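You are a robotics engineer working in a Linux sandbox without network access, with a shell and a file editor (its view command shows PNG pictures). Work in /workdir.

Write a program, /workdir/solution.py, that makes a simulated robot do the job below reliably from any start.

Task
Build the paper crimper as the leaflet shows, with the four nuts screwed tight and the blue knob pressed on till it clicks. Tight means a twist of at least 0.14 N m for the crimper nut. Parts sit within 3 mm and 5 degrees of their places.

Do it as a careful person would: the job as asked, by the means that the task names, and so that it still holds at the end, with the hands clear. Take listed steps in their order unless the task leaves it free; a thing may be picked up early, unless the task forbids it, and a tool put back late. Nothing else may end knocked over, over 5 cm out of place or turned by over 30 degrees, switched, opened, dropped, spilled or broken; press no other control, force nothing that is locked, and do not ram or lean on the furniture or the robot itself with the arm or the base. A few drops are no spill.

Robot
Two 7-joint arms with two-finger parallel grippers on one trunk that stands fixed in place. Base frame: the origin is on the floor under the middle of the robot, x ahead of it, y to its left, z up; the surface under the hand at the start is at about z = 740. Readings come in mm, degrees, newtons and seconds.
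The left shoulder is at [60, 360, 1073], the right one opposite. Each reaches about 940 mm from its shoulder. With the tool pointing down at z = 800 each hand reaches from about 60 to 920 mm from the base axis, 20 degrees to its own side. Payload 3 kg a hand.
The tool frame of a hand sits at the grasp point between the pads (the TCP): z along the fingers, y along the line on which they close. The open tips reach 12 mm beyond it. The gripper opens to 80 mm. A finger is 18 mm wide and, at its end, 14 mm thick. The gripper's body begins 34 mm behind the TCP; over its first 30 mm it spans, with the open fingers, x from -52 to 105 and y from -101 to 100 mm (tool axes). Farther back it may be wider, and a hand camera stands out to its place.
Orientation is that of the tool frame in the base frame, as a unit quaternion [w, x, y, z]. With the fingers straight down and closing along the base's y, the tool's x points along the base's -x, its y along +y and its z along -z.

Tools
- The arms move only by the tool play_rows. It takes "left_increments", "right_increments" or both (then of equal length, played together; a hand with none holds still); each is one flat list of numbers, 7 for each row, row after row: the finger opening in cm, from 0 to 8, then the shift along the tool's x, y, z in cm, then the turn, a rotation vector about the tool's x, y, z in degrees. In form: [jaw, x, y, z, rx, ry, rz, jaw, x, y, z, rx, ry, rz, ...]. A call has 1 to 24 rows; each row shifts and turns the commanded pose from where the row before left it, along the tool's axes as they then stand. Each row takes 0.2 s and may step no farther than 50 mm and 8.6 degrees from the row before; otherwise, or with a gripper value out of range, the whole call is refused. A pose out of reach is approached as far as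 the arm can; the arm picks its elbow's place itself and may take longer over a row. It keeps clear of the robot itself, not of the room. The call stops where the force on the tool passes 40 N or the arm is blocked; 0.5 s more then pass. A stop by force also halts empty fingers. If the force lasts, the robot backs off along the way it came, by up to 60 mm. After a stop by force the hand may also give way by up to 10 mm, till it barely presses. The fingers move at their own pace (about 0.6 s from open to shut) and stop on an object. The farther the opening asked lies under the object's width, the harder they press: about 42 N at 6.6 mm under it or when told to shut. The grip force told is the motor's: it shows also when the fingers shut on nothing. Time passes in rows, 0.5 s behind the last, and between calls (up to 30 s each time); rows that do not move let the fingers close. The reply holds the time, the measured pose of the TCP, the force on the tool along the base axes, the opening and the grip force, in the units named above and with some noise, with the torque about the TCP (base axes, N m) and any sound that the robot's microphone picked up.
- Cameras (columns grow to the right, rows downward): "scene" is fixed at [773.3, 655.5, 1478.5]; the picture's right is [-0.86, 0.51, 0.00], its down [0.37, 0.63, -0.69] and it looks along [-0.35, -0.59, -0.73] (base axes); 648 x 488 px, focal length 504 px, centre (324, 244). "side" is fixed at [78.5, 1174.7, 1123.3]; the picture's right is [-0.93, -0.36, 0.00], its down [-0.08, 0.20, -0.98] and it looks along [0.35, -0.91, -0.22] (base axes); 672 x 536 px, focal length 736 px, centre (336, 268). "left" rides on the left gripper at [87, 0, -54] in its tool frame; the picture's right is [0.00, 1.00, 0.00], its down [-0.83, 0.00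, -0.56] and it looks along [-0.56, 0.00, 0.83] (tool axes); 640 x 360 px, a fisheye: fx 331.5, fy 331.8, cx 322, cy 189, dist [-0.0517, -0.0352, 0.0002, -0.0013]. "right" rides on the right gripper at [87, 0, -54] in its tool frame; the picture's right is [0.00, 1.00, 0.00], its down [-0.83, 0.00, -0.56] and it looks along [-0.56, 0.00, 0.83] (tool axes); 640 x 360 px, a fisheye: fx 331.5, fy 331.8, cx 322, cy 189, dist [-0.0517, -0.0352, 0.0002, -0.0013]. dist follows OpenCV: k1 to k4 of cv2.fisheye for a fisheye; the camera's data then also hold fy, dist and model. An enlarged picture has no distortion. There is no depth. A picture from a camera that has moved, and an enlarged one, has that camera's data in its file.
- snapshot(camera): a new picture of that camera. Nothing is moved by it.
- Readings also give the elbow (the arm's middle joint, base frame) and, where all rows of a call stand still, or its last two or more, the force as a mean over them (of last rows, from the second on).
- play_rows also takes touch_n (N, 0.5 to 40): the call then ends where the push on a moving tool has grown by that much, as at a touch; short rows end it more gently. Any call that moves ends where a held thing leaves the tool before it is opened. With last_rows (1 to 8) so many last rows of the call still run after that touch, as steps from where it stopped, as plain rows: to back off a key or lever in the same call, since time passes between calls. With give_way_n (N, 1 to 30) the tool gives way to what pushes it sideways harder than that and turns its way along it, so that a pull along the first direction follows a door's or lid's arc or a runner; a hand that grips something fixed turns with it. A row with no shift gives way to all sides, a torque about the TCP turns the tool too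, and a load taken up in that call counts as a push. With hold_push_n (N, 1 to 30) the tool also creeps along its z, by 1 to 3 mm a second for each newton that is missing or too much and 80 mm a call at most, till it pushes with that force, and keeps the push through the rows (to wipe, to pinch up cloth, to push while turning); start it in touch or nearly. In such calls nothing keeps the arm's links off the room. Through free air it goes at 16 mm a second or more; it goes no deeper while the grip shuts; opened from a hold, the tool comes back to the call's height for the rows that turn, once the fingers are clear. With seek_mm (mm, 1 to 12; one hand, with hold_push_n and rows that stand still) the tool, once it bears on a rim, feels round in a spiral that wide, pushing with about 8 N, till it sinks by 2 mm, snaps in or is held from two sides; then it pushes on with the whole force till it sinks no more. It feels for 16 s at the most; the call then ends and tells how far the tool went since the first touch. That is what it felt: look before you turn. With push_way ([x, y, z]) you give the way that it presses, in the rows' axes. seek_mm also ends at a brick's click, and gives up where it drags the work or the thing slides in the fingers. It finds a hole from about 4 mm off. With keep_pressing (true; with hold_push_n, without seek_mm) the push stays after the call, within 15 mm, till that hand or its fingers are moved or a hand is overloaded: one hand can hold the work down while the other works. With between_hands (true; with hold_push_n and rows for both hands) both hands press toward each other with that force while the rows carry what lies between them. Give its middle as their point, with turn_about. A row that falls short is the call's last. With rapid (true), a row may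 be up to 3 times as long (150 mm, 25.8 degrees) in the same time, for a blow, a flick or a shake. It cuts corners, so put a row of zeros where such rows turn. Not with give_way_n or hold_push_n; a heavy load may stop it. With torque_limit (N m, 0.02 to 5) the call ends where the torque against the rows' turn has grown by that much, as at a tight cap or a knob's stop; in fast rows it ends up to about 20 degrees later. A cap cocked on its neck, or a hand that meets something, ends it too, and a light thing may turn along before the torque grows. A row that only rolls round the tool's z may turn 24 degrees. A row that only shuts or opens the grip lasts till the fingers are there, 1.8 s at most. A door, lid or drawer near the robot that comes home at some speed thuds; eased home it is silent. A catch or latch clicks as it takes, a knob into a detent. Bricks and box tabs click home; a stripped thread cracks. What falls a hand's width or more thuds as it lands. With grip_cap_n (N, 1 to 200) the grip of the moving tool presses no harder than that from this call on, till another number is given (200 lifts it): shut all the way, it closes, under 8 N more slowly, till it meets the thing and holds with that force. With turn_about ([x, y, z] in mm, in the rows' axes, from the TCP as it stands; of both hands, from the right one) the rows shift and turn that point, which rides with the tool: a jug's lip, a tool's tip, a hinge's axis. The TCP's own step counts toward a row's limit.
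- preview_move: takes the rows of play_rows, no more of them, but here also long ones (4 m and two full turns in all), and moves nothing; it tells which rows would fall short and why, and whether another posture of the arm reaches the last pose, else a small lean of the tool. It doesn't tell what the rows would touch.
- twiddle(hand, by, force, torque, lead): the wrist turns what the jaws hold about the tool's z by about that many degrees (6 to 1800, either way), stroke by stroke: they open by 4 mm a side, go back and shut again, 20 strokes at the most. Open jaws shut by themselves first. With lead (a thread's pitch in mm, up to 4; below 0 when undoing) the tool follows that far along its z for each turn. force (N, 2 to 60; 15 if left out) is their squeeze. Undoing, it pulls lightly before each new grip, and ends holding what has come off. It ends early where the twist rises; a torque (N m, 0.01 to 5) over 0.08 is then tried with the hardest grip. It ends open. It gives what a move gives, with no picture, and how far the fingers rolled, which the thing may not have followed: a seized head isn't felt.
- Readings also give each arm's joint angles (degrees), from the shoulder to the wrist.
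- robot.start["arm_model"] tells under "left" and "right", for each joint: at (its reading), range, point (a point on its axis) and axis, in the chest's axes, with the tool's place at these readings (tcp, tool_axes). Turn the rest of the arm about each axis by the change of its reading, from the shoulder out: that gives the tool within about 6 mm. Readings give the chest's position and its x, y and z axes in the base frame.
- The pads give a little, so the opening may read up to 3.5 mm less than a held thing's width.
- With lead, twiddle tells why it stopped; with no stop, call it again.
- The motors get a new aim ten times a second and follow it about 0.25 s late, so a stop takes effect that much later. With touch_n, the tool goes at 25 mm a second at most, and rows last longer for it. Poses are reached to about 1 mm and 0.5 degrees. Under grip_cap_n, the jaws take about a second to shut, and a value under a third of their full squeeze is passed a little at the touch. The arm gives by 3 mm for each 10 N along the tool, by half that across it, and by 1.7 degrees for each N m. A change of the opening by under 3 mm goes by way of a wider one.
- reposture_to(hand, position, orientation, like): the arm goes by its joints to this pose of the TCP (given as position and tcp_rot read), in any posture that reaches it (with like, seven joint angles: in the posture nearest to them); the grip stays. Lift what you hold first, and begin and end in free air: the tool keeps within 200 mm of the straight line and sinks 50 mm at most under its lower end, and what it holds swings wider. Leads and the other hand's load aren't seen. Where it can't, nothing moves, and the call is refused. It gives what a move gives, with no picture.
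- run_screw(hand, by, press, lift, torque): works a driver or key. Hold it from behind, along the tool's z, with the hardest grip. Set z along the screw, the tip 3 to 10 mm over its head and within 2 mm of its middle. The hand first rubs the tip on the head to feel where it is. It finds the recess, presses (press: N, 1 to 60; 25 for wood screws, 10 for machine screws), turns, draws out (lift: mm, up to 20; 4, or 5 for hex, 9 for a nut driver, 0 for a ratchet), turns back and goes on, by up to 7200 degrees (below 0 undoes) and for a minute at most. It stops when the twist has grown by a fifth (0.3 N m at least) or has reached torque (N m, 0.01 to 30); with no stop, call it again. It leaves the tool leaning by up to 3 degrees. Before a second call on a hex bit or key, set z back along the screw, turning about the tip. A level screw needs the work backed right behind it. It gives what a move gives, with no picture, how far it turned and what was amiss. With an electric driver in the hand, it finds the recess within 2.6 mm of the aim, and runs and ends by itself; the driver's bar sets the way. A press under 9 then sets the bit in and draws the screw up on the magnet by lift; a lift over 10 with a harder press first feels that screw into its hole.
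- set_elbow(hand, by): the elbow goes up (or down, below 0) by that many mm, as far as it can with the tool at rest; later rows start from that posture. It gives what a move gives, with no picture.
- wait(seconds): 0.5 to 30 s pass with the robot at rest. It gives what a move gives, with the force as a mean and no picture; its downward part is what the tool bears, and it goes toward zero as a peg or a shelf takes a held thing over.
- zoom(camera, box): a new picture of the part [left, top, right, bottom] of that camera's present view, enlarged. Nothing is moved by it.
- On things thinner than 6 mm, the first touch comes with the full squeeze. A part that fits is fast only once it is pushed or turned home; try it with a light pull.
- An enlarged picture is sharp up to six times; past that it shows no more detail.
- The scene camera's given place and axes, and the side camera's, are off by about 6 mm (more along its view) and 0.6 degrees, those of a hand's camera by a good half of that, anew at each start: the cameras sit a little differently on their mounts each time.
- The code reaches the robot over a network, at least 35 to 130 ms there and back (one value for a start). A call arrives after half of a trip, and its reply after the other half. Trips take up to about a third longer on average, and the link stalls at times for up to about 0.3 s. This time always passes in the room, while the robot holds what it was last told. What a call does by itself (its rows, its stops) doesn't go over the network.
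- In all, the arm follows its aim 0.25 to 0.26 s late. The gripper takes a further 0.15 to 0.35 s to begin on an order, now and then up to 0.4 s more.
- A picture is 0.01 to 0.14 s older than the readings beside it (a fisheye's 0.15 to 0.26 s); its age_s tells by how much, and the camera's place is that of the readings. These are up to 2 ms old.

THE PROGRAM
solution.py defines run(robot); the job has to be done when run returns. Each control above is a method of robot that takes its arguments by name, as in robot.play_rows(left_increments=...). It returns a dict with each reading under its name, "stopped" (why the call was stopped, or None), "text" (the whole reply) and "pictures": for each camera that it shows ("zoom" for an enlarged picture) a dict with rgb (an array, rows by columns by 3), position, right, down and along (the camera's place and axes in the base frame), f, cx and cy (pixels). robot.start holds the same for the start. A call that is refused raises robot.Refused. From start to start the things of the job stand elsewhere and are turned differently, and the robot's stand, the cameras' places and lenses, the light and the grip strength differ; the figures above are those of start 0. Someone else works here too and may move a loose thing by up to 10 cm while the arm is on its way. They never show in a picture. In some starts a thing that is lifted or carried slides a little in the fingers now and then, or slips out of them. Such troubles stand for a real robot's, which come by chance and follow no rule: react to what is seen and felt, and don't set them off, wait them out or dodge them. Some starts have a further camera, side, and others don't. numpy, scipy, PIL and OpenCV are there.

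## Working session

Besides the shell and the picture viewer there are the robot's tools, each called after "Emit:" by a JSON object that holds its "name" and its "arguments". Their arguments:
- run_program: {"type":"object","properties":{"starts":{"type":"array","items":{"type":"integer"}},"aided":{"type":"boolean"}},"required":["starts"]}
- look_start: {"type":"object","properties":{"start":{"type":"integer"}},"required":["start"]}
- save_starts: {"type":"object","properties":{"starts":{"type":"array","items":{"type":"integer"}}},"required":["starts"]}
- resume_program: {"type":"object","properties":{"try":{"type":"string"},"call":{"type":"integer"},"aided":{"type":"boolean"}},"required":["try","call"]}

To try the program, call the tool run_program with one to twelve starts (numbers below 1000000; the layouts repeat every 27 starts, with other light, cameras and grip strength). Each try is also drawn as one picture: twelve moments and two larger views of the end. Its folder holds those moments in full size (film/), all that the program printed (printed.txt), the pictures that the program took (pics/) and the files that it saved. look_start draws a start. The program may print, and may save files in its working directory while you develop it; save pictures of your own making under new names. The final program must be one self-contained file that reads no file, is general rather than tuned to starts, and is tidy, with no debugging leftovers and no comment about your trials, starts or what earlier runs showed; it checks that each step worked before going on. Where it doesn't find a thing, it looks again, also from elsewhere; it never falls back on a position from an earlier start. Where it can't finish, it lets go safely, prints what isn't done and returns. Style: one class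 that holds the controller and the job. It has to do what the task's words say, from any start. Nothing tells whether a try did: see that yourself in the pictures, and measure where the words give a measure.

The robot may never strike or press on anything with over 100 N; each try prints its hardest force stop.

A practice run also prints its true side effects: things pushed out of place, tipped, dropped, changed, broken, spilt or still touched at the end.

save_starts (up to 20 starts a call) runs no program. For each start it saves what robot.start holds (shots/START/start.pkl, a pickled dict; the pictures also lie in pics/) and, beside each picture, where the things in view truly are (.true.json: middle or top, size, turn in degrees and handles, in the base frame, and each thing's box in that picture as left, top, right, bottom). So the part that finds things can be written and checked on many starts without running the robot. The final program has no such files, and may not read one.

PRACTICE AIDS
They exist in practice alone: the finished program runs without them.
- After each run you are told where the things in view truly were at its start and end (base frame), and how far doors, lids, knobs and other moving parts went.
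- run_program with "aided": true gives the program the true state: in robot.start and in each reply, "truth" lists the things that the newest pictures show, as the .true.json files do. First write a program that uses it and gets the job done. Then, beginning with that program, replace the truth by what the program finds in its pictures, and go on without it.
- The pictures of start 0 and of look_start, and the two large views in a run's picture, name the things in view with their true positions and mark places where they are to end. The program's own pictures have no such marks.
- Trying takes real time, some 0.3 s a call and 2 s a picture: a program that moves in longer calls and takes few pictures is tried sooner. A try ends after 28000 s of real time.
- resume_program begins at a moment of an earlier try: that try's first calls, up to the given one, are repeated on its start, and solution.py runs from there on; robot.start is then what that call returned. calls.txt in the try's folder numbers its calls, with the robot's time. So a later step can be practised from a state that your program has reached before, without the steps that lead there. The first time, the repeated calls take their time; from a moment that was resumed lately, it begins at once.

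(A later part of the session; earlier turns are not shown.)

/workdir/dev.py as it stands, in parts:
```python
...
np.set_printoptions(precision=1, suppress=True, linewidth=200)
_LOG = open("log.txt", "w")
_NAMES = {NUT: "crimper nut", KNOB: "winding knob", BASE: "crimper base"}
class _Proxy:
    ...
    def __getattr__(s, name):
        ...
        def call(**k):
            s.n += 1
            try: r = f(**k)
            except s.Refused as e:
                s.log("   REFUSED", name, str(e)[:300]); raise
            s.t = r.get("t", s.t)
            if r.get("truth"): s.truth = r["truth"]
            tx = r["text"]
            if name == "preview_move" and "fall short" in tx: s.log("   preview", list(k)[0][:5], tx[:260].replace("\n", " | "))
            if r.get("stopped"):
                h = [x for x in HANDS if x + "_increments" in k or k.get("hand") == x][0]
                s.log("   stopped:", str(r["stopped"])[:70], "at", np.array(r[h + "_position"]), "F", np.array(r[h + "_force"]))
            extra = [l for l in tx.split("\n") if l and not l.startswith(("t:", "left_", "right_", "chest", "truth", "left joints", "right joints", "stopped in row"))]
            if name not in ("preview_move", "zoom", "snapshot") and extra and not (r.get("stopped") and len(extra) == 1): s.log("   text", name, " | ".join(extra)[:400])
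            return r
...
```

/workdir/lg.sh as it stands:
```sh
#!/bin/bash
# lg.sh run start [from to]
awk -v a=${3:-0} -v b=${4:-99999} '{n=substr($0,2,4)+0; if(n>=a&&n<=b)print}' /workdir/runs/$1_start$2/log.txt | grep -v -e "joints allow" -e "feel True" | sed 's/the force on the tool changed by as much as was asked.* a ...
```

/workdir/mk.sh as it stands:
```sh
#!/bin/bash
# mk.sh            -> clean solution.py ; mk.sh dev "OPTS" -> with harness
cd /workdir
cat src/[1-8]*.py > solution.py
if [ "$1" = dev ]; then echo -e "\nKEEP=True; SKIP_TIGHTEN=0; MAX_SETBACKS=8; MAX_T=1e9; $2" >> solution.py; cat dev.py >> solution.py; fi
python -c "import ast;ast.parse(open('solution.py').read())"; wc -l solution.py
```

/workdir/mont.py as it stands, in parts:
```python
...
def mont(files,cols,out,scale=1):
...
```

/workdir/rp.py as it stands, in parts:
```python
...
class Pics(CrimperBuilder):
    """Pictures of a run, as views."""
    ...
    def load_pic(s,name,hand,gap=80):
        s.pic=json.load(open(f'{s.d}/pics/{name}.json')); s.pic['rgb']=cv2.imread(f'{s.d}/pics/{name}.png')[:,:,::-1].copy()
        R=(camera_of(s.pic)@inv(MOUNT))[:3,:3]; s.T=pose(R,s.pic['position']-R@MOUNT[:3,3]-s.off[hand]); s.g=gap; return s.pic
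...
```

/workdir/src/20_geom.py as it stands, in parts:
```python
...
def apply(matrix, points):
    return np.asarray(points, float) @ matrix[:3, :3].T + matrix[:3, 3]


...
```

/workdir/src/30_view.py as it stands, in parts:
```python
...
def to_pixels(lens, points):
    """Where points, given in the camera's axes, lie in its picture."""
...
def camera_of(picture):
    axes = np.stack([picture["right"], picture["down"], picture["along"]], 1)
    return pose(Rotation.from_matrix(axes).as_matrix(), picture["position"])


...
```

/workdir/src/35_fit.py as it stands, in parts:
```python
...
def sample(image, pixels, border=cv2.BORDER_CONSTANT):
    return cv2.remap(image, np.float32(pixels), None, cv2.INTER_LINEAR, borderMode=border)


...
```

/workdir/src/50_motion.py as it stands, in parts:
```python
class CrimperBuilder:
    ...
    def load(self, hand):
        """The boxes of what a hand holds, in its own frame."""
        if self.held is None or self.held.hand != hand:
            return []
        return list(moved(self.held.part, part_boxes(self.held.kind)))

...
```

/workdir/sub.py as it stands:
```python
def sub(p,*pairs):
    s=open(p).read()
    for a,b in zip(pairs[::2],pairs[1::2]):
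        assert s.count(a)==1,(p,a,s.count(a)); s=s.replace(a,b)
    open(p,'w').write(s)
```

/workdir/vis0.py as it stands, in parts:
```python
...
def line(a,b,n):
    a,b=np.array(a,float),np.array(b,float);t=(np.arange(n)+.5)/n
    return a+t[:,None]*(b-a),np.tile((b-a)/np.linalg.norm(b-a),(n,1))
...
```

```bash
cd /workdir && cat kin0.py; python - <<'E'
import pickle
s=pickle.load(open('shots/0/start.pkl','rb'))
import json
print([k for k in s]); print(json.dumps(s['arm_model'],default=str)[:2500])
E
```

```text
import numpy as np,pickle
from scipy.spatial.transform import Rotation as Rot
from lib0 import rz,ry,rx,DOWN
np.set_printoptions(precision=0,suppress=True,linewidth=170)
d=pickle.load(open('shots/2/start.pkl','rb'))
class Arm:
    def __init__(s,m,chest):
        s.at=np.array(m['at']);s.lim=np.array(m['range']);s.pt=np.array(m['point'])+chest;s.ax=np.array(m['axis']);s.p=np.array(m['tcp'])+chest;s.R=np.array(m['tool_axes']).T
    def fk(s,q):
        R=np.eye(3);t=np.zeros(3);P=[];A=[]
        Rs=Rot.from_rotvec(s.ax*(q-s.at)[:,None],degrees=True).as_matrix()
        for i in range(7):
            P.append(R@s.pt[i]+t);A.append(R@s.ax[i])
            t=R@(s.pt[i]-Rs[i]@s.pt[i])+t;R=R@Rs[i]
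        return R@s.p+t,R@s.R,np.array(P),np.array(A)
    def ik(s,p,R,q):
        q=np.array(q,float)
        for it in range(200):
            p0,R0,P,A=s.fk(q)
            e=np.r_[(p-p0)/300,Rot.from_matrix(R@R0.T).as_rotvec()]
            J=np.vstack([np.cross(A,p0-P).T/300,A.T])
            mid=s.lim.mean(1);half=(s.lim[:,1]-s.lim[:,0])/2;u=(q-mid)/half
            Jp=J.T@np.linalg.inv(J@J.T+1e-3*np.eye(6))
            dq=Jp@e-(np.eye(7)-Jp@J)@(u**7*.3+u*.02)*(it<180)
            q=np.clip(q+np.degrees(dq)*min(1,.3/abs(dq).max()),*s.lim.T)
        return q,np.linalg.norm(e),P
if __name__=='__main__':
    a=Arm(d['arm_model']['right'],np.array(d['chest position']))
    print(a.fk(np.array([22.9, 8.0, 6.4, 124.2, 11.4, 43.6, 111.1]))[:2])
    for b in ((448,-30),(548,20),(648,-30),(598,-180),(498,-180),(448,-80)):
        for name,R in (('up65',rz(-90)@ry(65)@DOWN),('up50',rz(-90)@ry(50)@DOWN),('dn35',rz(90)@ry(-35)@DOWN)):
            for q7 in (100,-190,-50):
                q,e,P=a.ik(np.array([b[0],b[1]-125,787]),R,[10,20,10,110,-30,50,q7])
                if e<.01: print(b,name,q,round(e,3),'wrist',P[4],'elbow',P[3])
['stopped', 'text', 't', 'left_position', 'left_tcp_rot', 'left_force', 'left_wrist_torque', 'left_finger_gap', 'left_grasp_force', 'left_joint angles', 'left_elbow', 'right_position', 'right_tcp_rot', 'right_force', 'right_wrist_torque', 'right_finger_gap', 'right_grasp_force', 'right_joint angles', 'right_elbow', 'chest position', 'chest axes', 'pictures', 'arm_model']
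{"left": {"at": [4.38, -21.3, 4.84, 151.6, 2.3, 49.66, 7.43], "range": [[-164.0, 164.0], [-99.0, 99.0], [-164.0, 164.0], [6.0, 174.0], [-164.0, 164.0], [-33.0, 179.0], [-209.0, 119.0]], "point": [[60.0, 360.0, 0.0], [60.0, 360.0, 0.0], [-54.4, 368.8, 294.4], [21.4, 356.0, 324.3], [364.1, 308.1, 138.5], [364.1, 308.1, 138.5], [451.4, 296.8, 31.5]], "axis": [[0.0, 0.0, -1.0], [0.0764, 0.9971, 0.0], [0.3621, -0.0278, -0.9317], [0.1546, 0.9875, 0.0307], [-0.7558, 0.0982, 0.6474], [0.1289, 0.9917, 0.0], [0.0001, 0.0, 1.0]], "slides": [false, false, false, false, false, false, false], "tcp": [451.4, 296.8, -68.5], "tool_axes": [[-1.0, -0.0004, 0.0001], [-0.0004, 1.0, 0.0], [-0.0001, 0.0, -1.0]]}, "right": {"at": [18.68, 2.93, 4.71, 119.45, -0.29, 57.63, 23.51], "range": [[-164.0, 164.0], [-99.0, 99.0], [-164.0, 164.0], [6.0, 174.0], [-164.0, 164.0], [-33.0, 179.0], [-209.0, 119.0]], "point": [[60.0, -360.0, 0.0], [60.0, -360.0, 0.0], [75.3, -354.8, 315.6], [150.9, -322.1, 311.4], [488.9, -175.4, 175.5], [488.9, -175.4, 175.5], [569.6, -140.2, 68.5]], "axis": [[0.0, 0.0, 1.0], [-0.3202, 0.9473, 0.0], [0.0484, 0.0164, 0.9987], [-0.3968, 0.9179, 0.0042], [0.7744, 0.3372, -0.5353], [-0.3993, 0.9168, 0.0], [0.0001, 0.0, -1.0]], "slides": [false, false, false, false, false, false, false], "tcp": [569.6, -140.2, -31.5], "tool_axes": [[-1.0, -0.0004, -0.0001], [-0.0004, 1.0, 0.0], [0.0001, 0.0, -1.0]]}}
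```

View /workdir/runs/015_start18/film.png

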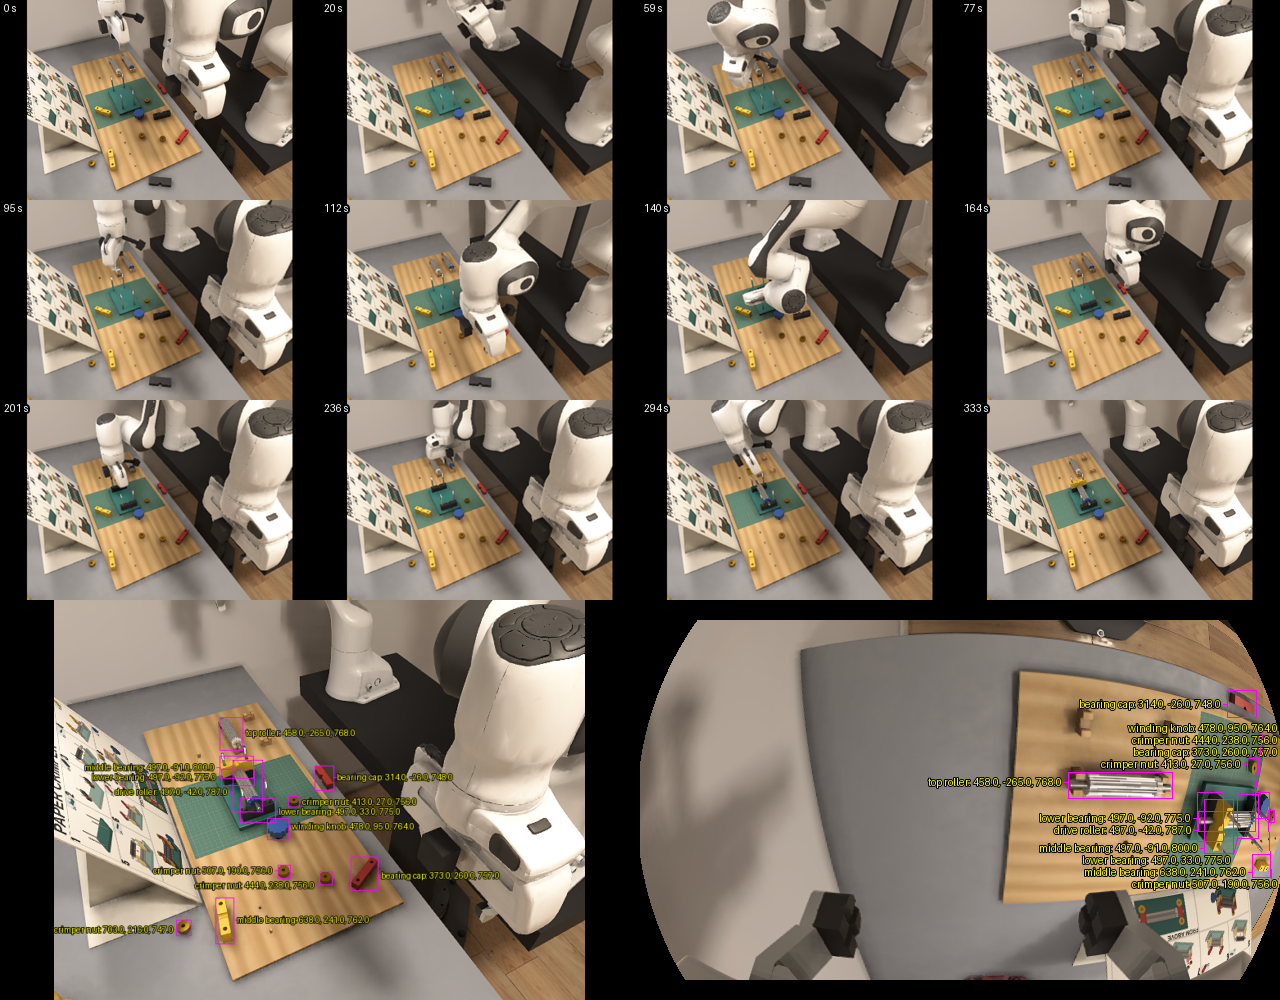

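```bash
cd /workdir && ./lg.sh 015 18 215 262 | cut -c1-240; echo; ./lg.sh 015 15 165 192| cut -c1-240; ls runs/015_start18/pics | tail -5; cat runs/015_start18/pics/$(ls runs/015_start18/pics | grep json | tail -1)
```

```text
[ 215 250.2] stopped: stopped in row 20 (right hand): the force on the tool changed by as mu at [496.9 -31.1 790.3] F [ 1. 0. -1.1]
[ 215 250.2] feel False off [-0.8 -0.3 2.8] rot [-0.1 0. -0.1] F [ 1. 0. -1.1]
[ 215 250.2] let_go gap 25.0 part [497. -30.4 788.3] head 76.9 lean 90.1 | err [-0. -1.4 1.3] tyaw -174.0 ttilt 90
[ 218 254.6] STEP confirm drive roller cpu 46 wall 450
[ 220 256.6] measure right drive roller sc 0.61 d [-1. 0.1 0.8] r [-0.7 -0. -0. ] -> [496.8 -30. 789.2] head -0.0 lean 90.7 | err [-0.2 -1. 2.4] tyaw -173.0 ttilt 90
[ 220 256.6] height_in 2.3
[ 220 256.6] STEP add_part middle bearing cpu 46 wall 454
[ 232 269.5] lying score 0.72 off 1.9
[ 232 269.5] inspect middle bearing [603. 9.] sc 1.00 -> [601.8 11. 762.7] head 130.3 lean 0.3 | err [-0.2 -0. 0.7] tyaw 40.0 ttilt 0
[ 235 274.1] choose right w 16 cost 0.18 pick [599.2 13.9 777.2 130.2 -11.3 -9.9 0. ] place [501.7 -92.1 814.9 -0. 0. 15. -0. ] seat 0.1s
[ 238 279.7] measure right middle bearing sc 0.79 d [0.3 0. 0.1] r [ 0.1 0.3 -0.3] -> [602.1 11. 762.8] head 130.0 lean 0.3 | err [ 0.1 -0. 0.8] tyaw 40.0 ttilt 0
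[ 244 287.9] picked gap 15.7
[ 247 293.9] measure right base sc 0.65 d [0.3 0.4 0. ] r [-0. 0. 0.1] -> [498.1 -29.7 749. ] head 0.1 lean 0.0 | err [ 0.1 0.3 -0. ] tyaw -90.0 ttilt 0
[ 248 293.9] measure right middle bearing sc 0.76 d [ 0.3 0.2 -0.5] r [ 0. 0.1 -0.2] -> [501.2 -92.1 873.2] head 0.2 lean 0.1 | err [ 0.2 -0.1 0.2] tyaw -90.0 ttilt 0
[ 253 301.3] stopped: stopped in row 13 (right hand): the force on the tool changed by as mu at [501.8 -91.5 836.7] F [-1.8 -3. -0.7]
[ 253 301.3] feel False off [ 0.8 0.3 15.8] rot [ 0.1 0. -0.2] F [-1.8 -3. -0.7]
[ 254 302.7] let_go gap 15.7 part [498.1 -91.4 804.9] head -0.3 lean 0.2 | err [ 0.1 -0.4 -0.1] tyaw -90.0 ttilt 1
[ 257 306.7] STEP confirm middle bearing cpu 50 wall 542
[ 259 308.7] measure right middle bearing sc 0.74 d [-1.2 0.5 -0.7] r [-0.1 -0.1 0.1] -> [496.9 -91.2 801.2] head 0.2 lean 0.2 | err [-0.1 -0.2 1.2] tyaw -90.0 ttilt 0
[ 259 308.7] height_in 0.8
[ 259 308.7] STEP add_part middle bearing cpu 50 wall 546
[ 260 311.6] stopped: stopped in row 9 (right hand): the arm was blocked; the commanded pose at [ 434.5 -356.4 981. ] F [-0.8 0. 0.2]
[ 260 311.6] text play_rows the right forearm leant on something, up to 81 N | stops so far: 1
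[ 260 311.6] SETBACK the right hand was stopped on its way: stopped in row 9 (right hand): the arm was blocked; the commanded pose is now the measured one
[ 260 311.6] STEP add_part middle bearing cpu 50 wall 549
[ 261 312.4] stopped: stopped in row 2 (right hand): the arm was blocked; the commanded pose at [ 434.4 -358.1 981.1] F [-0.2 -0.1 -0.4]
[ 261 312.4] text play_rows the right forearm leant on something, up to 27 N | stops so far: 2
[ 261 312.4] SETBACK the right hand was stopped on its way: stopped in row 2 (right hand): the arm was blocked; the commanded pose is now the measured one
[ 261 312.4] STEP add_part middle bearing cpu 50 wall 550
[ 262 314.2] stopped: stopped in row 2 (right hand): the arm was blocked; the commanded pose at [ 432.1 -361.6 981.9] F [-1.2 0.2 0.1]
[ 262 314.2] text play_rows the right forearm leant on something, up to 40 N | hardest press of base, trunk or arm so far: 36 N | stops so far: 3
[ 262 314.2] SETBACK the right hand was stopped on its way: stopped in row 2 (right hand): the arm was blocked; the commanded pose is now the measured one
[ 262 314.2] survey

[ 167 206.5] measure left lower bearing sc 0.80 d [-0.3 -0.1 0.7] r [-0.1 -0.2 -0. ] -> [262.8 16. 751.5] head 87.1 lean 0.1 | err [-0.2 -0. -0.5] tyaw 177.0 ttilt 0
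[ 173 215.4] picked gap 15.7
[ 176 220.0] measure left base sc 0.65 d [ 0.6 -0.4 0. ] r [0. 0. 0.] -> [447.8 -30. 748.8] head 0.1 lean 0.0 | err [-0.2 0. -0.2] tyaw -90.0 ttilt 0
[ 177 220.0] measure left lower bearing sc 0.79 d [ 0.4 -0. 0.2] r [-0. -0.1 0.1] -> [447.6 31.8 868.5] head -179.7 lean 0.1 | err [ 0.6 -0.2 -0.5] tyaw -90.0 ttilt 0
[ 182 226.5] stopped: stopped in row 7 (left hand): the force on the tool changed by as much at [447.2 32.4 856.7] F [ 3.5 0.1 -1. ]
[ 182 226.5] feel False off [-0.2 0.3 41.3] rot [ 0.2 0.2 -0.3] F [ 3.5 0.1 -1. ]
[ 183 229.3] let_go gap 15.7 part [447.5 32.2 803.4] head 179.9 lean 0.2 | err [ 0.5 0.2 -0.6] tyaw -90.0 ttilt 0
[ 186 233.9] STEP confirm lower bearing cpu 52 wall 414
[ 188 235.7] measure left lower bearing sc 0.69 d [-0.3 0.1 -1.3] r [ 0. 0.2 -0.3] -> [447.4 32.1 775. ] head -0.2 lean 0.2 | err [-0.6 0.1 0. ] tyaw -90.0 ttilt 0
[ 188 235.7] height_in 0.2
[ 188 235.7] STEP add_part drive roller cpu 52 wall 417
[ 191 243.2] stopped: stopped in row 5 (right hand): the arm was blocked (forearm on somethi at [ 329.7 -352.9 947.9] F [-1.1 -1.3 -2.6]
[ 191 243.2] text play_rows the right forearm leant on something, up to 164 N | hardest press of base, trunk or arm so far: 155 N | stops so far: 1
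[ 191 243.2] SETBACK the right hand was stopped on its way: stopped in row 5 (right hand): the arm was blocked (forearm on something outside); the commanded pose is now the measured one
[ 191 243.2] STEP add_part drive roller cpu 52 wall 424
303_right.png
308_right.json
308_right.png
313_right.json
313_right.png
{"position": [335.8, -366.5, 1143.0], "right": [0.003, 1.0, -0.0007], "down": [0.9859, -0.0029, 0.1675], "along": [0.1675, -0.0013, -0.9859], "f": 331.5, "cx": 322.0, "cy": 189.0, "fy": 331.8, "dist": [-0.0517, -0.0352, 0.0002, -0.0013], "model": "fisheye", "age_s": 0.232}
```

```bash
cd /workdir && cat mont.py && ls shots/0 shots/0/pics && python - <<'E'
import cv2,glob,numpy as np
ims=[]
for n in range(27):
    f=sorted(glob.glob(f'shots/{n}/pics/*scene.png'))[0]
    im=cv2.resize(cv2.imread(f),(280,211)); cv2.putText(im,str(n),(3,16),0,.6,(0,0,255),2); ims.append(im)
ims+= [np.zeros_like(ims[0])]*3
cv2.imwrite('v/all_scene.jpg',np.vstack([np.hstack(ims[i:i+6]) for i in range(0,30,6)]))
E
```

```text
import sys,cv2,numpy as np
def mont(files,cols,out,scale=1):
    ims=[cv2.imread(f) if isinstance(f,str) else f for f in files]
    ims=[i for i in ims if i is not None]
    if scale!=1: ims=[cv2.resize(i,None,fx=scale,fy=scale,interpolation=cv2.INTER_AREA if scale<1 else cv2.INTER_CUBIC) for i in ims]
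    h=max(i.shape[0] for i in ims);w=max(i.shape[1] for i in ims)
    rows=(len(ims)+cols-1)//cols
    M=np.zeros((rows*h,cols*w,3),np.uint8)
    for k,i in enumerate(ims):
        M[k//cols*h:k//cols*h+i.shape[0],k%cols*w:k%cols*w+i.shape[1]]=i
    cv2.imwrite(out,M)
if __name__=='__main__':
    mont(sys.argv[4:],int(sys.argv[2]),sys.argv[1],float(sys.argv[3]))
shots/0:
pics
start.pkl

shots/0/pics:
000_left.json
000_left.png
000_left.true.json
000_right.json
000_right.png
000_right.true.json
000_scene.json
000_scene.png
000_scene.true.json
000_side.json
000_side.png
000_side.true.json
```

View /workdir/v/all_scene.jpg

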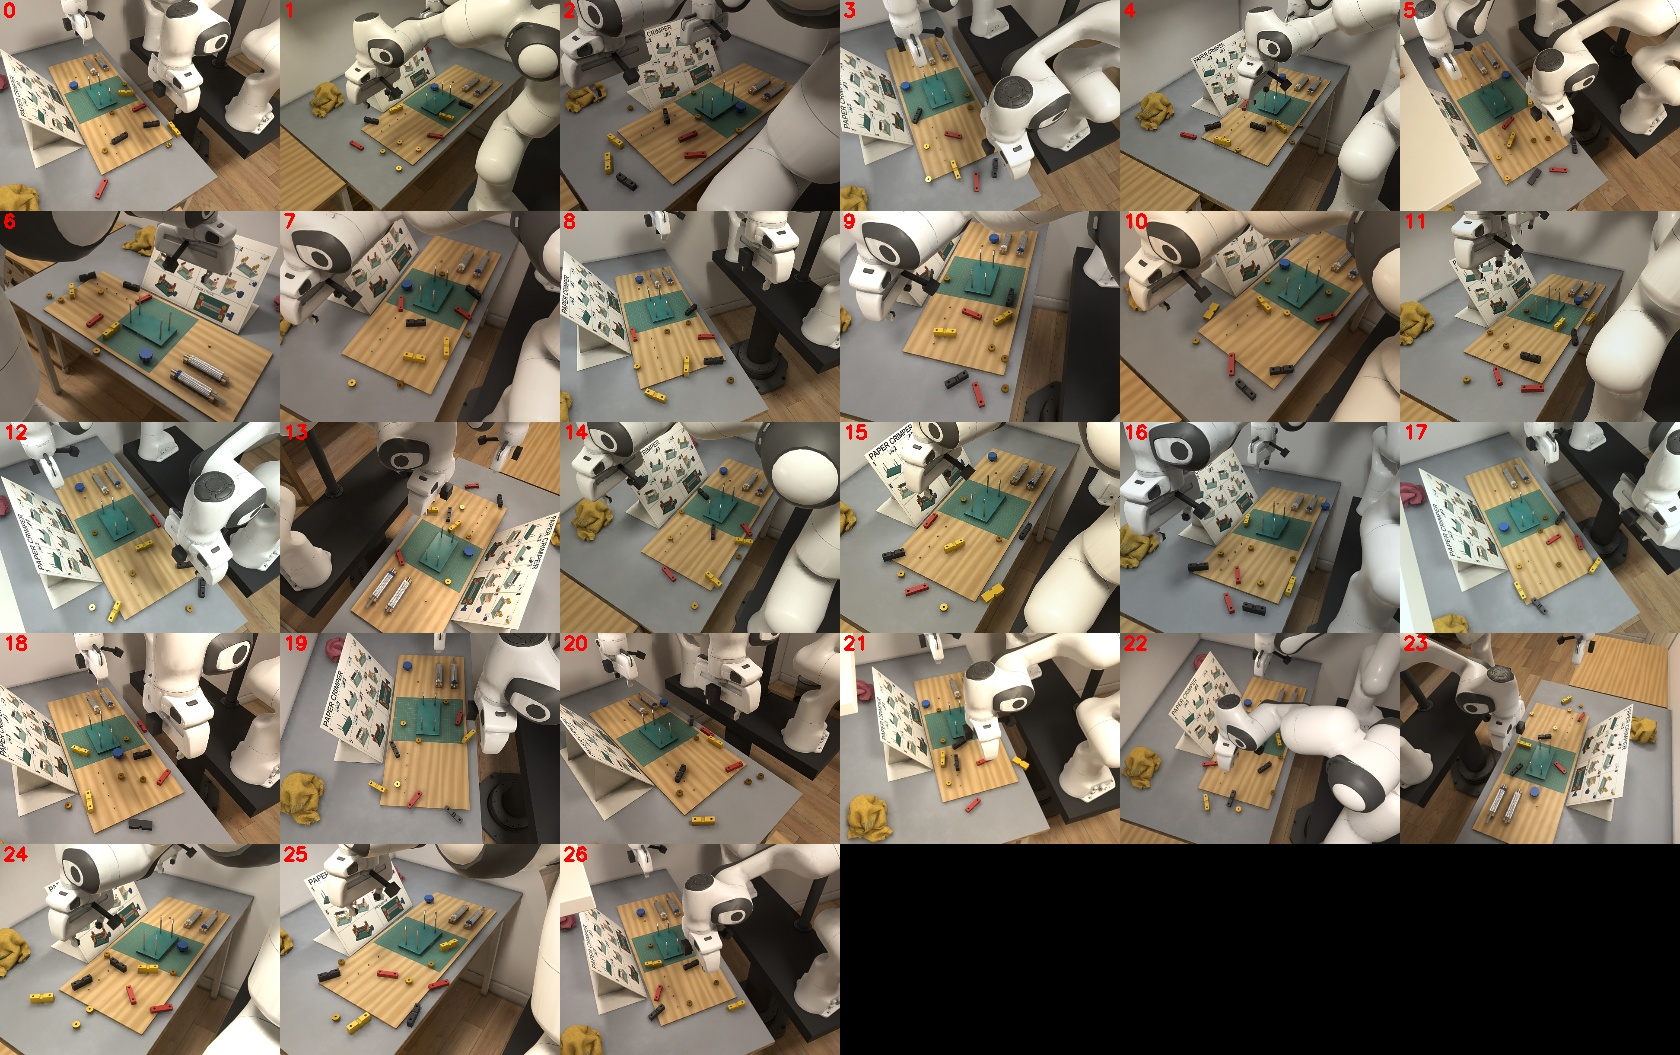

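```bash
cd /workdir && cat > t_wall.py <<'E'
from rp import *
ims=[]
for s in (15,18,12,8):
    d=f'runs/015_start{s}'; P=Pics(d)
    G=np.stack(np.meshgrid(np.arange(1300,0,-3.),np.arange(300,-1000,-3.),740,indexing='ij'),-1)[:,:,0].astype(np.float32)
    f=sorted(glob.glob(d+'/pics/*right.json'))[1]; name=os.path.basename(f)[:-5]
    pic=P.load_pic(name,'right')
    px=to_pixels(pic,apply(inv(camera_of(pic)),G))
    im=sample(pic['rgb'],px)[:,:,::-1].copy()
    for y in range(-900,300,100):
        c=int((300-y)/3); cv2.line(im,(c,0),(c,8),(0,0,255)); cv2.putText(im,str(y//100),(c-6,20),0,.35,(0,0,255))
    for x in range(100,1300,100):
        r=int((1300-x)/3); cv2.putText(im,str(x//100),(0,r+4),0,.35,(0,0,255))
    b=[t for t in P.truth if 'base' in t['name']]
    print(s,name,b and b[0]['centre']); ims.append(im)
mont(ims,4,'v/wall.jpg')
E
python t_wall.py
```

```text
15 004_right [448.0, -30.0, 798.0]
18 006_right [498.0, -30.0, 798.0]
12 005_right [447.0, -30.0, 798.0]
8 006_right [647.0, -29.0, 798.0]
```

View /workdir/v/wall.jpg

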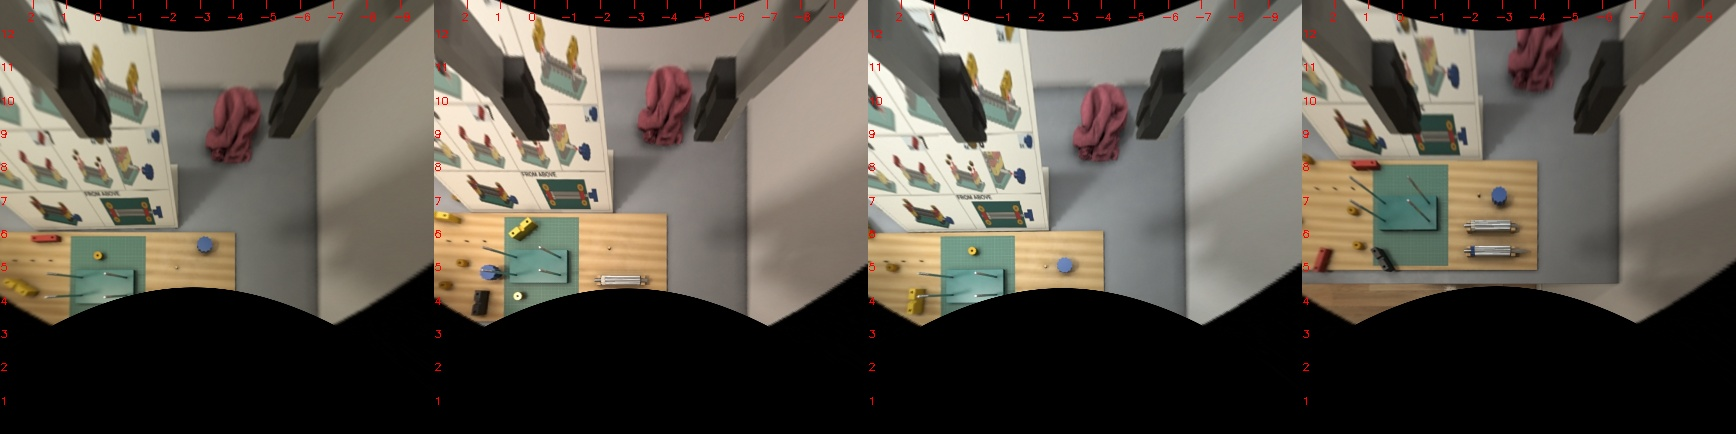

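```bash
cd /workdir && python - <<'E'
from sub import sub
sub('dev.py','''            s.t = r.get("t", s.t)
''','''            s.t = r.get("t", s.t)
            if name not in ("preview_move", "zoom", "snapshot"):
                _pk.dump((s.n, name, k, {x: v for x, v in r.items() if x not in ("pictures", "truth")}), _CALLS); _CALLS.flush()
''','''_LOG = open("log.txt", "w")
''','''_LOG = open("log.txt", "w"); _CALLS = open("calls.pkl", "wb")
''')
E
./mk.sh dev "MAX_T=300; MAX_SETBACKS=0; KEEP=False"; ./lg.sh 015 7 262 330 | cut -c1-200; echo; ./lg.sh 015 3 405 446 | cut -c1-200
```

```text
1394 solution.py
[ 262 328.0] stopped: stopped in row 17 (right hand): the force on the tool changed by as mu at [449.6 -91.7 815.2] F [ 0.6 -0.3 -0.3]
[ 262 328.0] feel False off [0.1 0. 1.4] rot [-0.1 0.3 0.2] F [ 0.6 -0.3 -0.3]
[ 262 328.0] let_go gap 15.7 part [449. -91.6 800.6] head 0.6 lean 0.3 | err [ 0. 0.4 -0.4] tyaw -89.0 ttilt 1
[ 265 332.3] STEP confirm middle bearing cpu 49 wall 556
[ 267 334.3] measure right middle bearing sc 0.71 d [-0.7 0.2 -1.1] r [-0.2 -0.4 0.2] -> [448.3 -91.4 801. ] head 0.5 lean 0.4 | err [-0.7 0.6 1. ] tyaw -89.0 ttilt 0
[ 267 334.3] height_in 0.4
[ 267 334.3] STEP add_part top roller cpu 49 wall 560
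[ 277 341.4] lying score 0.51 off 5.1
[ 277 341.4] inspect top roller [ 415. -279.] sc 0.82 -> [ 407.7 -265. 768.3] head 90.0 lean 90.1 | err [-0.3 -0. 0.3] tyaw -179.0 ttilt 90
[ 279 341.4] choose right w 26 cost 0.02 pick [ 407.7 -265. 770.3 90. -0.1 -0. 0. ] place [448.6 -29.6 816.1 90.4 0. -0. 0. ] seat 0.1s
[ 282 348.3] measure right top roller sc 0.46 d [ 0.4 -0.7 0.1] r [-0.2 0. 0. ] -> [ 408.1 -265.7 768.4] head 90.0 lean 90.3 | err [ 0.1 -0.7 0.4] tyaw -179.0 ttilt 90
[ 288 357.4] picked gap 25.2
[ 291 360.8] measure right base sc 0.65 d [-0.8 -0.5 0.1] r [-0. -0. -0.3] -> [447.8 -30.1 749.2] head 0.1 lean 0.0 | err [-0.2 -0.1 0.2] tyaw -90.0 ttilt 0
[ 292 360.8] measure right top roller sc 0.34 d [ 0.1 -0.1 0.3] r [-0.1 -0. -0. ] -> [449. -31. 880.] head 63.9 lean 90.2 | err [-0. 0. 1.] tyaw 174.0 ttilt 90
[ 293 360.8] measure right top roller sc 0.35 d [-0. -0.5 2.9] r [ 1.8 0. -0. ] -> [448.9 -31.3 882.7] head -87.3 lean 88.3 | err [-0.1 -0.3 3.7] tyaw 175.0 ttilt 90
[ 293 360.8] SETBACK the top roller has turned in the fingers
[ 294 360.8] choose right w 26 cost 0.02 pick [ 407.7 -265. 770.3 90. -0.1 -0. 0. ] place [386.6 167.6 763.5 59.4 0. 0. -0. ] SPOT 0.1s
[ 297 369.6] stopped: stopped in row 13 (right hand): the force on the tool changed by as mu at [389. 167.4 763.9] F [-0.1 -0.2 -1.2]
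[ 297 369.6] feel False off [ 2.4 -0.2 4.4] rot [ 0.1 -0.1 0.2] F [-0.1 -0.2 -1.2]
[ 297 369.6] let_go gap 25.2 part [389.4 168.1 762.6] head -150.2 lean 89.9 | err [-0.6 0.1 0.6] tyaw 157.0 ttilt 90
[ 299 372.5] STEP add_part top roller cpu 55 wall 621
[ 310 383.6] lying score 0.55 off 4.1
[ 310 383.6] inspect top roller [387. 168.3] sc 1.10 -> [388.3 169.1 762.6] head -120.3 lean 89.6 | err [0.3 0.1 0.6] tyaw 150.0 ttilt 90
[ 312 383.6] choose left w 26 cost 0.01 pick [ 388.3 169.1 764.6 -120.3 0.3 -0.2 0. ] place [447.8 -30.1 816.1 -89.9 0. -0. 0. ] seat 0.1s
[ 315 391.3] measure left top roller sc 0.42 d [0.4 0.2 0.1] r [ 0.2 -0.1 -0.1] -> [388.7 169.3 762.7] head -120.4 lean 89.4 | err [0.7 0.3 0.7] tyaw 150.0 ttilt 90
[ 321 400.6] picked gap 25.2
[ 325 406.5] measure left base sc 0.75 d [0.3 0.2 0. ] r [ 0. 0. -0.1] -> [448.1 -29.9 748.9] head 0.0 lean 0.0 | err [ 0.1 0.1 -0.1] tyaw -90.0 ttilt 0
[ 326 406.5] measure left top roller sc 0.33 d [0.1 0.5 0.2] r [ 0.1 -0. -0.2] -> [446.7 -29.9 879.8] head 145.8 lean 90.1 | err [-0.3 1.1 1.8] tyaw 149.0 ttilt 89
[ 327 406.5] measure left top roller sc 0.33 d [0.1 0.8 2.9] r [-2.3 -0. -0.2] -> [446.7 -29.5 882.4] head 93.8 lean 92.5 | err [-0.3 1.5 3.4] tyaw 149.0 ttilt 89
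[ 327 406.5] SETBACK the top roller has turned in the fingers
[ 328 406.5] choose left w 26 cost 0.01 pick [ 388.3 169.1 764.6 -120.3 0.3 -0.2 0. ] place [387.3 167.8 775.8 -60.6 13.1 7.4 -0. ] SPOT 0.3s

[ 415 484.9] lying score 0.72 off 1.3
[ 415 484.9] inspect bearing cap [455. 205.] sc 0.94 -> [455.8 206. 757.4] head 142.8 lean 0.4 | err [-0.2 -0. 0.4] tyaw -127.0 ttilt 0
[ 417 484.9] choose left w 16 cost 0.00 pick [455.8 205.9 766.4 -37.2 0.4 -0. 0. ] place [448. 32.1 831. 0. -0. -0. 0. ] seat 0.1s
[ 420 489.1] measure left bearing cap sc 0.81 d [-0.1 0.5 0.1] r [-0.1 -0.1 -0.1] -> [455.7 206.4 757.5] head 142.7 lean 0.3 | err [-0.3 0.4 0.5] tyaw -127.0 ttilt 0
[ 426 497.7] picked gap 15.4
[ 430 501.6] measure left base sc 0.66 d [ 0.1 -0. -0.1] r [ 0. -0. 0.] -> [448.1 -29.9 749.1] head 0.1 lean 0.0 | err [0.1 0.1 0.1] tyaw -90.0 ttilt 0
[ 431 501.6] measure left bearing cap sc 0.73 d [ 0.8 -0.1 -0.3] r [-0. -0.5 -0. ] -> [448.5 31.6 873. ] head -179.9 lean 0.7 | err [ 0.5 -0.4 0. ] tyaw -90.0 ttilt 1
[ 436 508.1] stopped: stopped in row 6 (left hand): the force on the tool changed by as much at [447. 32.8 852.5] F [ 0.5 0.2 -0.7]
[ 436 508.1] feel False off [-0.3 0.6 10.7] rot [ 0.1 0.1 -0.1] F [ 0.5 0.2 -0.7]
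[ 437 509.3] let_go gap 15.4 part [447.6 32.2 832.3] head -179.9 lean 0.2 | err [0.6 0.2 0.3] tyaw -90.0 ttilt 1
[ 440 512.9] STEP confirm bearing cap cpu 74 wall 849
[ 442 514.6] measure left bearing cap sc 0.69 d [-0.5 0.7 7.9] r [-0.3 0.1 0.1] -> [447.5 32.8 831.6] head 0.1 lean 0.3 | err [ 0.5 -0.2 -0.4] tyaw -90.0 ttilt 1
[ 442 514.6] height_in 9.4
[ 442 514.6] SETBACK the bearing cap has not reached its place
[ 442 514.6] STEP confirm bearing cap cpu 74 wall 854
[ 444 516.2] measure left bearing cap sc 0.68 d [-0.5 0.7 7.9] r [-0.3 0.1 0.1] -> [447.5 32.8 831.6] head 0.1 lean 0.3 | err [ 0.5 -0.2 -0.4] tyaw -90.0 ttilt 1
[ 444 516.2] height_in 9.4
[ 444 516.2] SETBACK the bearing cap has not reached its place
[ 444 516.2] STEP confirm bearing cap cpu 74 wall 857
[ 446 517.7] measure left bearing cap sc 0.69 d [-0.5 0.7 7.9] r [-0.3 0.1 0.1] -> [447.5 32.8 831.6] head 0.1 lean 0.3 | err [ 0.5 -0.2 -0.4] tyaw -90.0 ttilt 1
[ 446 517.7] height_in 9.4
[ 446 517.7] SETBACK the bearing cap has not reached its place
[ 446 517.7] survey
```

Emit:
{"name": "run_program", "arguments": {"starts": [15,18]}}

```text
start 15: the program ran to its end; ended at 241 s after 198 calls; force stops 0; side effects: none; picture: runs/016_start15/film.png
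truly, at the start (base frame, mm): lower bearing middle [263.0, 16.0, 752.0], turned 177.0 degrees; lower bearing middle [599.0, 327.0, 761.0], turned -40.0 degrees; drive roller middle [338.0, -278.0, 768.0], turned -177.0 degrees; middle bearing middle [445.0, 201.0, 762.0], turned 149.0 degrees; middle bearing middle [255.0, 290.0, 748.0], turned 116.0 degrees; top roller middle [408.0, -265.0, 768.0], turned -178.0 degrees; bearing cap middle [584.0, 141.0, 757.0], turned 2.0 degrees; bearing cap middle [462.0, 389.0, 748.0], turned 140.0 degrees; crimper nut middle [537.0, 370.0, 747.0], turned -52.0 degrees; crimper nut middle [328.0, 99.0, 756.0], turned -112.0 degrees; crimper nut middle [357.0, 400.0, 747.0], turned 129.0 degrees; crimper nut middle [535.0, -11.0, 756.0], turned -15.0 degrees; winding knob middle [562.0, -309.0, 764.0], turned -141.0 degrees; crimper base middle [448.0, -30.0, 798.0], turned -90.0 degrees; paper crimper leaflet middle [715.0, -22.0, 873.0], turned -89.0 degrees; paper crimper board middle [448.0, -30.0, 755.0], turned -90.0 degrees
truly, at the end (base frame, mm): lower bearing middle [448.0, -92.0, 775.0], turned 90.0 degrees; lower bearing middle [447.0, 33.0, 775.0], turned 90.0 degrees; drive roller middle [338.0, -278.0, 768.0], turned -177.0 degrees; middle bearing middle [445.0, 201.0, 762.0], turned 149.0 degrees; middle bearing middle [255.0, 290.0, 748.0], turned 116.0 degrees; top roller middle [408.0, -265.0, 768.0], turned -178.0 degrees; bearing cap middle [584.0, 141.0, 757.0], turned 2.0 degrees; bearing cap middle [462.0, 389.0, 748.0], turned 140.0 degrees; crimper nut middle [537.0, 370.0, 747.0], turned -52.0 degrees; crimper nut middle [328.0, 99.0, 756.0], turned -111.0 degrees; crimper nut middle [357.0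, 400.0, 747.0], turned 129.0 degrees; crimper nut middle [535.0, -11.0, 756.0], turned -15.0 degrees; winding knob middle [562.0, -309.0, 764.0], turned -141.0 degrees; crimper base middle [448.0, -30.0, 798.0], turned -90.0 degrees; paper crimper board middle [448.0, -30.0, 755.0], turned -90.0 degrees
dev stop
setbacks 1 done 2 t 241.4

start 18: the program ran to its end; ended at 291 s after 243 calls; force stops 0; side effects: none; picture: runs/016_start18/film.png
truly, at the start (base frame, mm): lower bearing middle [394.0, 133.0, 761.0], turned -98.0 degrees; lower bearing middle [522.0, 377.0, 748.0], turned 47.0 degrees; drive roller middle [388.0, -278.0, 768.0], turned -177.0 degrees; middle bearing middle [602.0, 11.0, 762.0], turned 40.0 degrees; middle bearing middle [638.0, 241.0, 762.0], turned 171.0 degrees; top roller middle [458.0, -265.0, 768.0], turned -179.0 degrees; bearing cap middle [373.0, 260.0, 757.0], turned 119.0 degrees; bearing cap middle [314.0, -26.0, 748.0], turned 47.0 degrees; crimper nut middle [413.0, 27.0, 756.0], turned 92.0 degrees; crimper nut middle [507.0, 190.0, 756.0], turned -37.0 degrees; crimper nut middle [444.0, 238.0, 756.0], turned 126.0 degrees; crimper nut middle [703.0, 216.0, 747.0], turned 113.0 degrees; winding knob middle [478.0, 95.0, 764.0], turned 141.0 degrees; crimper base middle [498.0, -30.0, 798.0], turned -90.0 degrees; paper crimper board middle [498.0, -30.0, 755.0], turned -90.0 degrees; paper crimper leaflet middle [758.0, -30.0, 873.0], turned -90.0 degrees
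truly, at the end (base frame, mm): lower bearing middle [498.0, -91.0, 775.0], turned 90.0 degrees; lower bearing middle [498.0, 32.0, 775.0], turned 90.0 degrees; drive roller middle [498.0, -42.0, 787.0], turned -168.0 degrees; middle bearing middle [498.0, -92.0, 800.0], turned -90.0 degrees; middle bearing middle [638.0, 241.0, 762.0], turned 171.0 degrees; top roller middle [458.0, -265.0, 768.0], turned -180.0 degrees; bearing cap middle [373.0, 260.0, 757.0], turned 119.0 degrees; bearing cap middle [314.0, -26.0, 748.0], turned 47.0 degrees; crimper nut middle [413.0, 27.0, 756.0], turned 92.0 degrees; crimper nut middle [507.0, 190.0, 756.0], turned -37.0 degrees; crimper nut middle [444.0, 238.0, 756.0], turned 126.0 degrees; crimper nut middle [703.0, 216.0, 747.0], turned 113.0 degrees; winding knob middle [478.0, 95.0, 764.0], turned 141.0 degrees; crimper base middle [498.0, -30.0, 798.0], turned -90.0 degrees; paper crimper board middle [498.0, -30.0, 755.0], turned -90.0 degrees
dev stop
setbacks 1 done 4 t 291.1
```

```bash
cd /workdir && cat > calls.py <<'E'
import pickle,numpy as np
def load(d):
    f=open(d+'/calls.pkl','rb'); out=[]
    while True:
        try: out.append(pickle.load(f))
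        except EOFError: return out
E
python - <<'E'
from calls import *
np.set_printoptions(precision=0,suppress=True,linewidth=200)
for d in ('runs/016_start15',):
    C=load(d)
    for n,name,k,r in C:
        if 'right_increments' in k and len(k['right_increments'])>28:
            print(n,len(k['right_increments'])//7,np.array(r['right_position']),'q',np.array(r['right_joint angles']),'el',np.array(r['right_elbow']))
E
```

```text
9 5 [ 400. -479. 1020.] q [ -5. -30. -14. 156.  -9.  55. -12.] el [ -33. -370. 1383.]
59 12 [ 377.   17. 1008.] q [ 28.  -5.  22. 134.   2.  51.   8.] el [  88. -309. 1393.]
68 9 [448. -29. 960.] q [ 25.   2.  16. 134.  -1.  44. -69.] el [ 133. -300. 1387.]
72 12 [480. -67. 952.] q [ 18.   7.  10. 129.  29.  54. -32.] el [ 169. -307. 1376.]
77 7 [418.   7. 952.] q [ 36.   7.  16. 129. -33.  55.  34.] el [ 144. -272. 1376.]
82 12 [447. -30. 962.] q [ 29.   2.  11. 134.  -1.  44.  71.] el [ 132. -301. 1386.]
86 11 [439. -37. 944.] q [ 29.  -1.  12. 145.   1.  24.  -1.] el [ 115. -310. 1391.]
89 11 [ 399. -480. 1018.] q [ -3. -31. -16. 156. -10.  54. -11.] el [ -35. -378. 1381.]
137 7 [ 470. -191. 1059.] q [ 14. -17.   9. 139.   3.  58.  20.] el [  45. -349. 1398.]
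144 7 [ 404. -477. 1020.] q [ -2. -30. -17. 155. -10.  54. -11.] el [ -31. -384. 1384.]
169 13 [262.  12. 819.] q [ 51.  11.  10. 151.  -5.  18. -22.] el [ 139. -244. 1366.]
174 6 [263.  17. 782.] q [ 52.  19.   8. 149.  -8.  12. -21.] el [ 163. -214. 1346.]
175 5 [264.  16. 764.] q [ 54.  22.   6. 148.  -9.  10. -19.] el [ 166. -198. 1334.]
179 14 [448. -94. 884.] q [ 32.   6.   2. 143.  -1.  31.  35.] el [ 156. -297. 1381.]
187 15 [448. -92. 815.] q [ 36.  17.  -1. 143.   2.  21.  33.] el [ 196. -261. 1351.]
189 5 [448. -92. 883.] q [ 36.   6.  -1. 143.   1.  31.  34.] el [ 157. -294. 1377.]
194 5 [ 316. -234.  933.] q [ 49. -39. -30. 174. -27.  44.  45.] el [   1. -494. 1367.]
```

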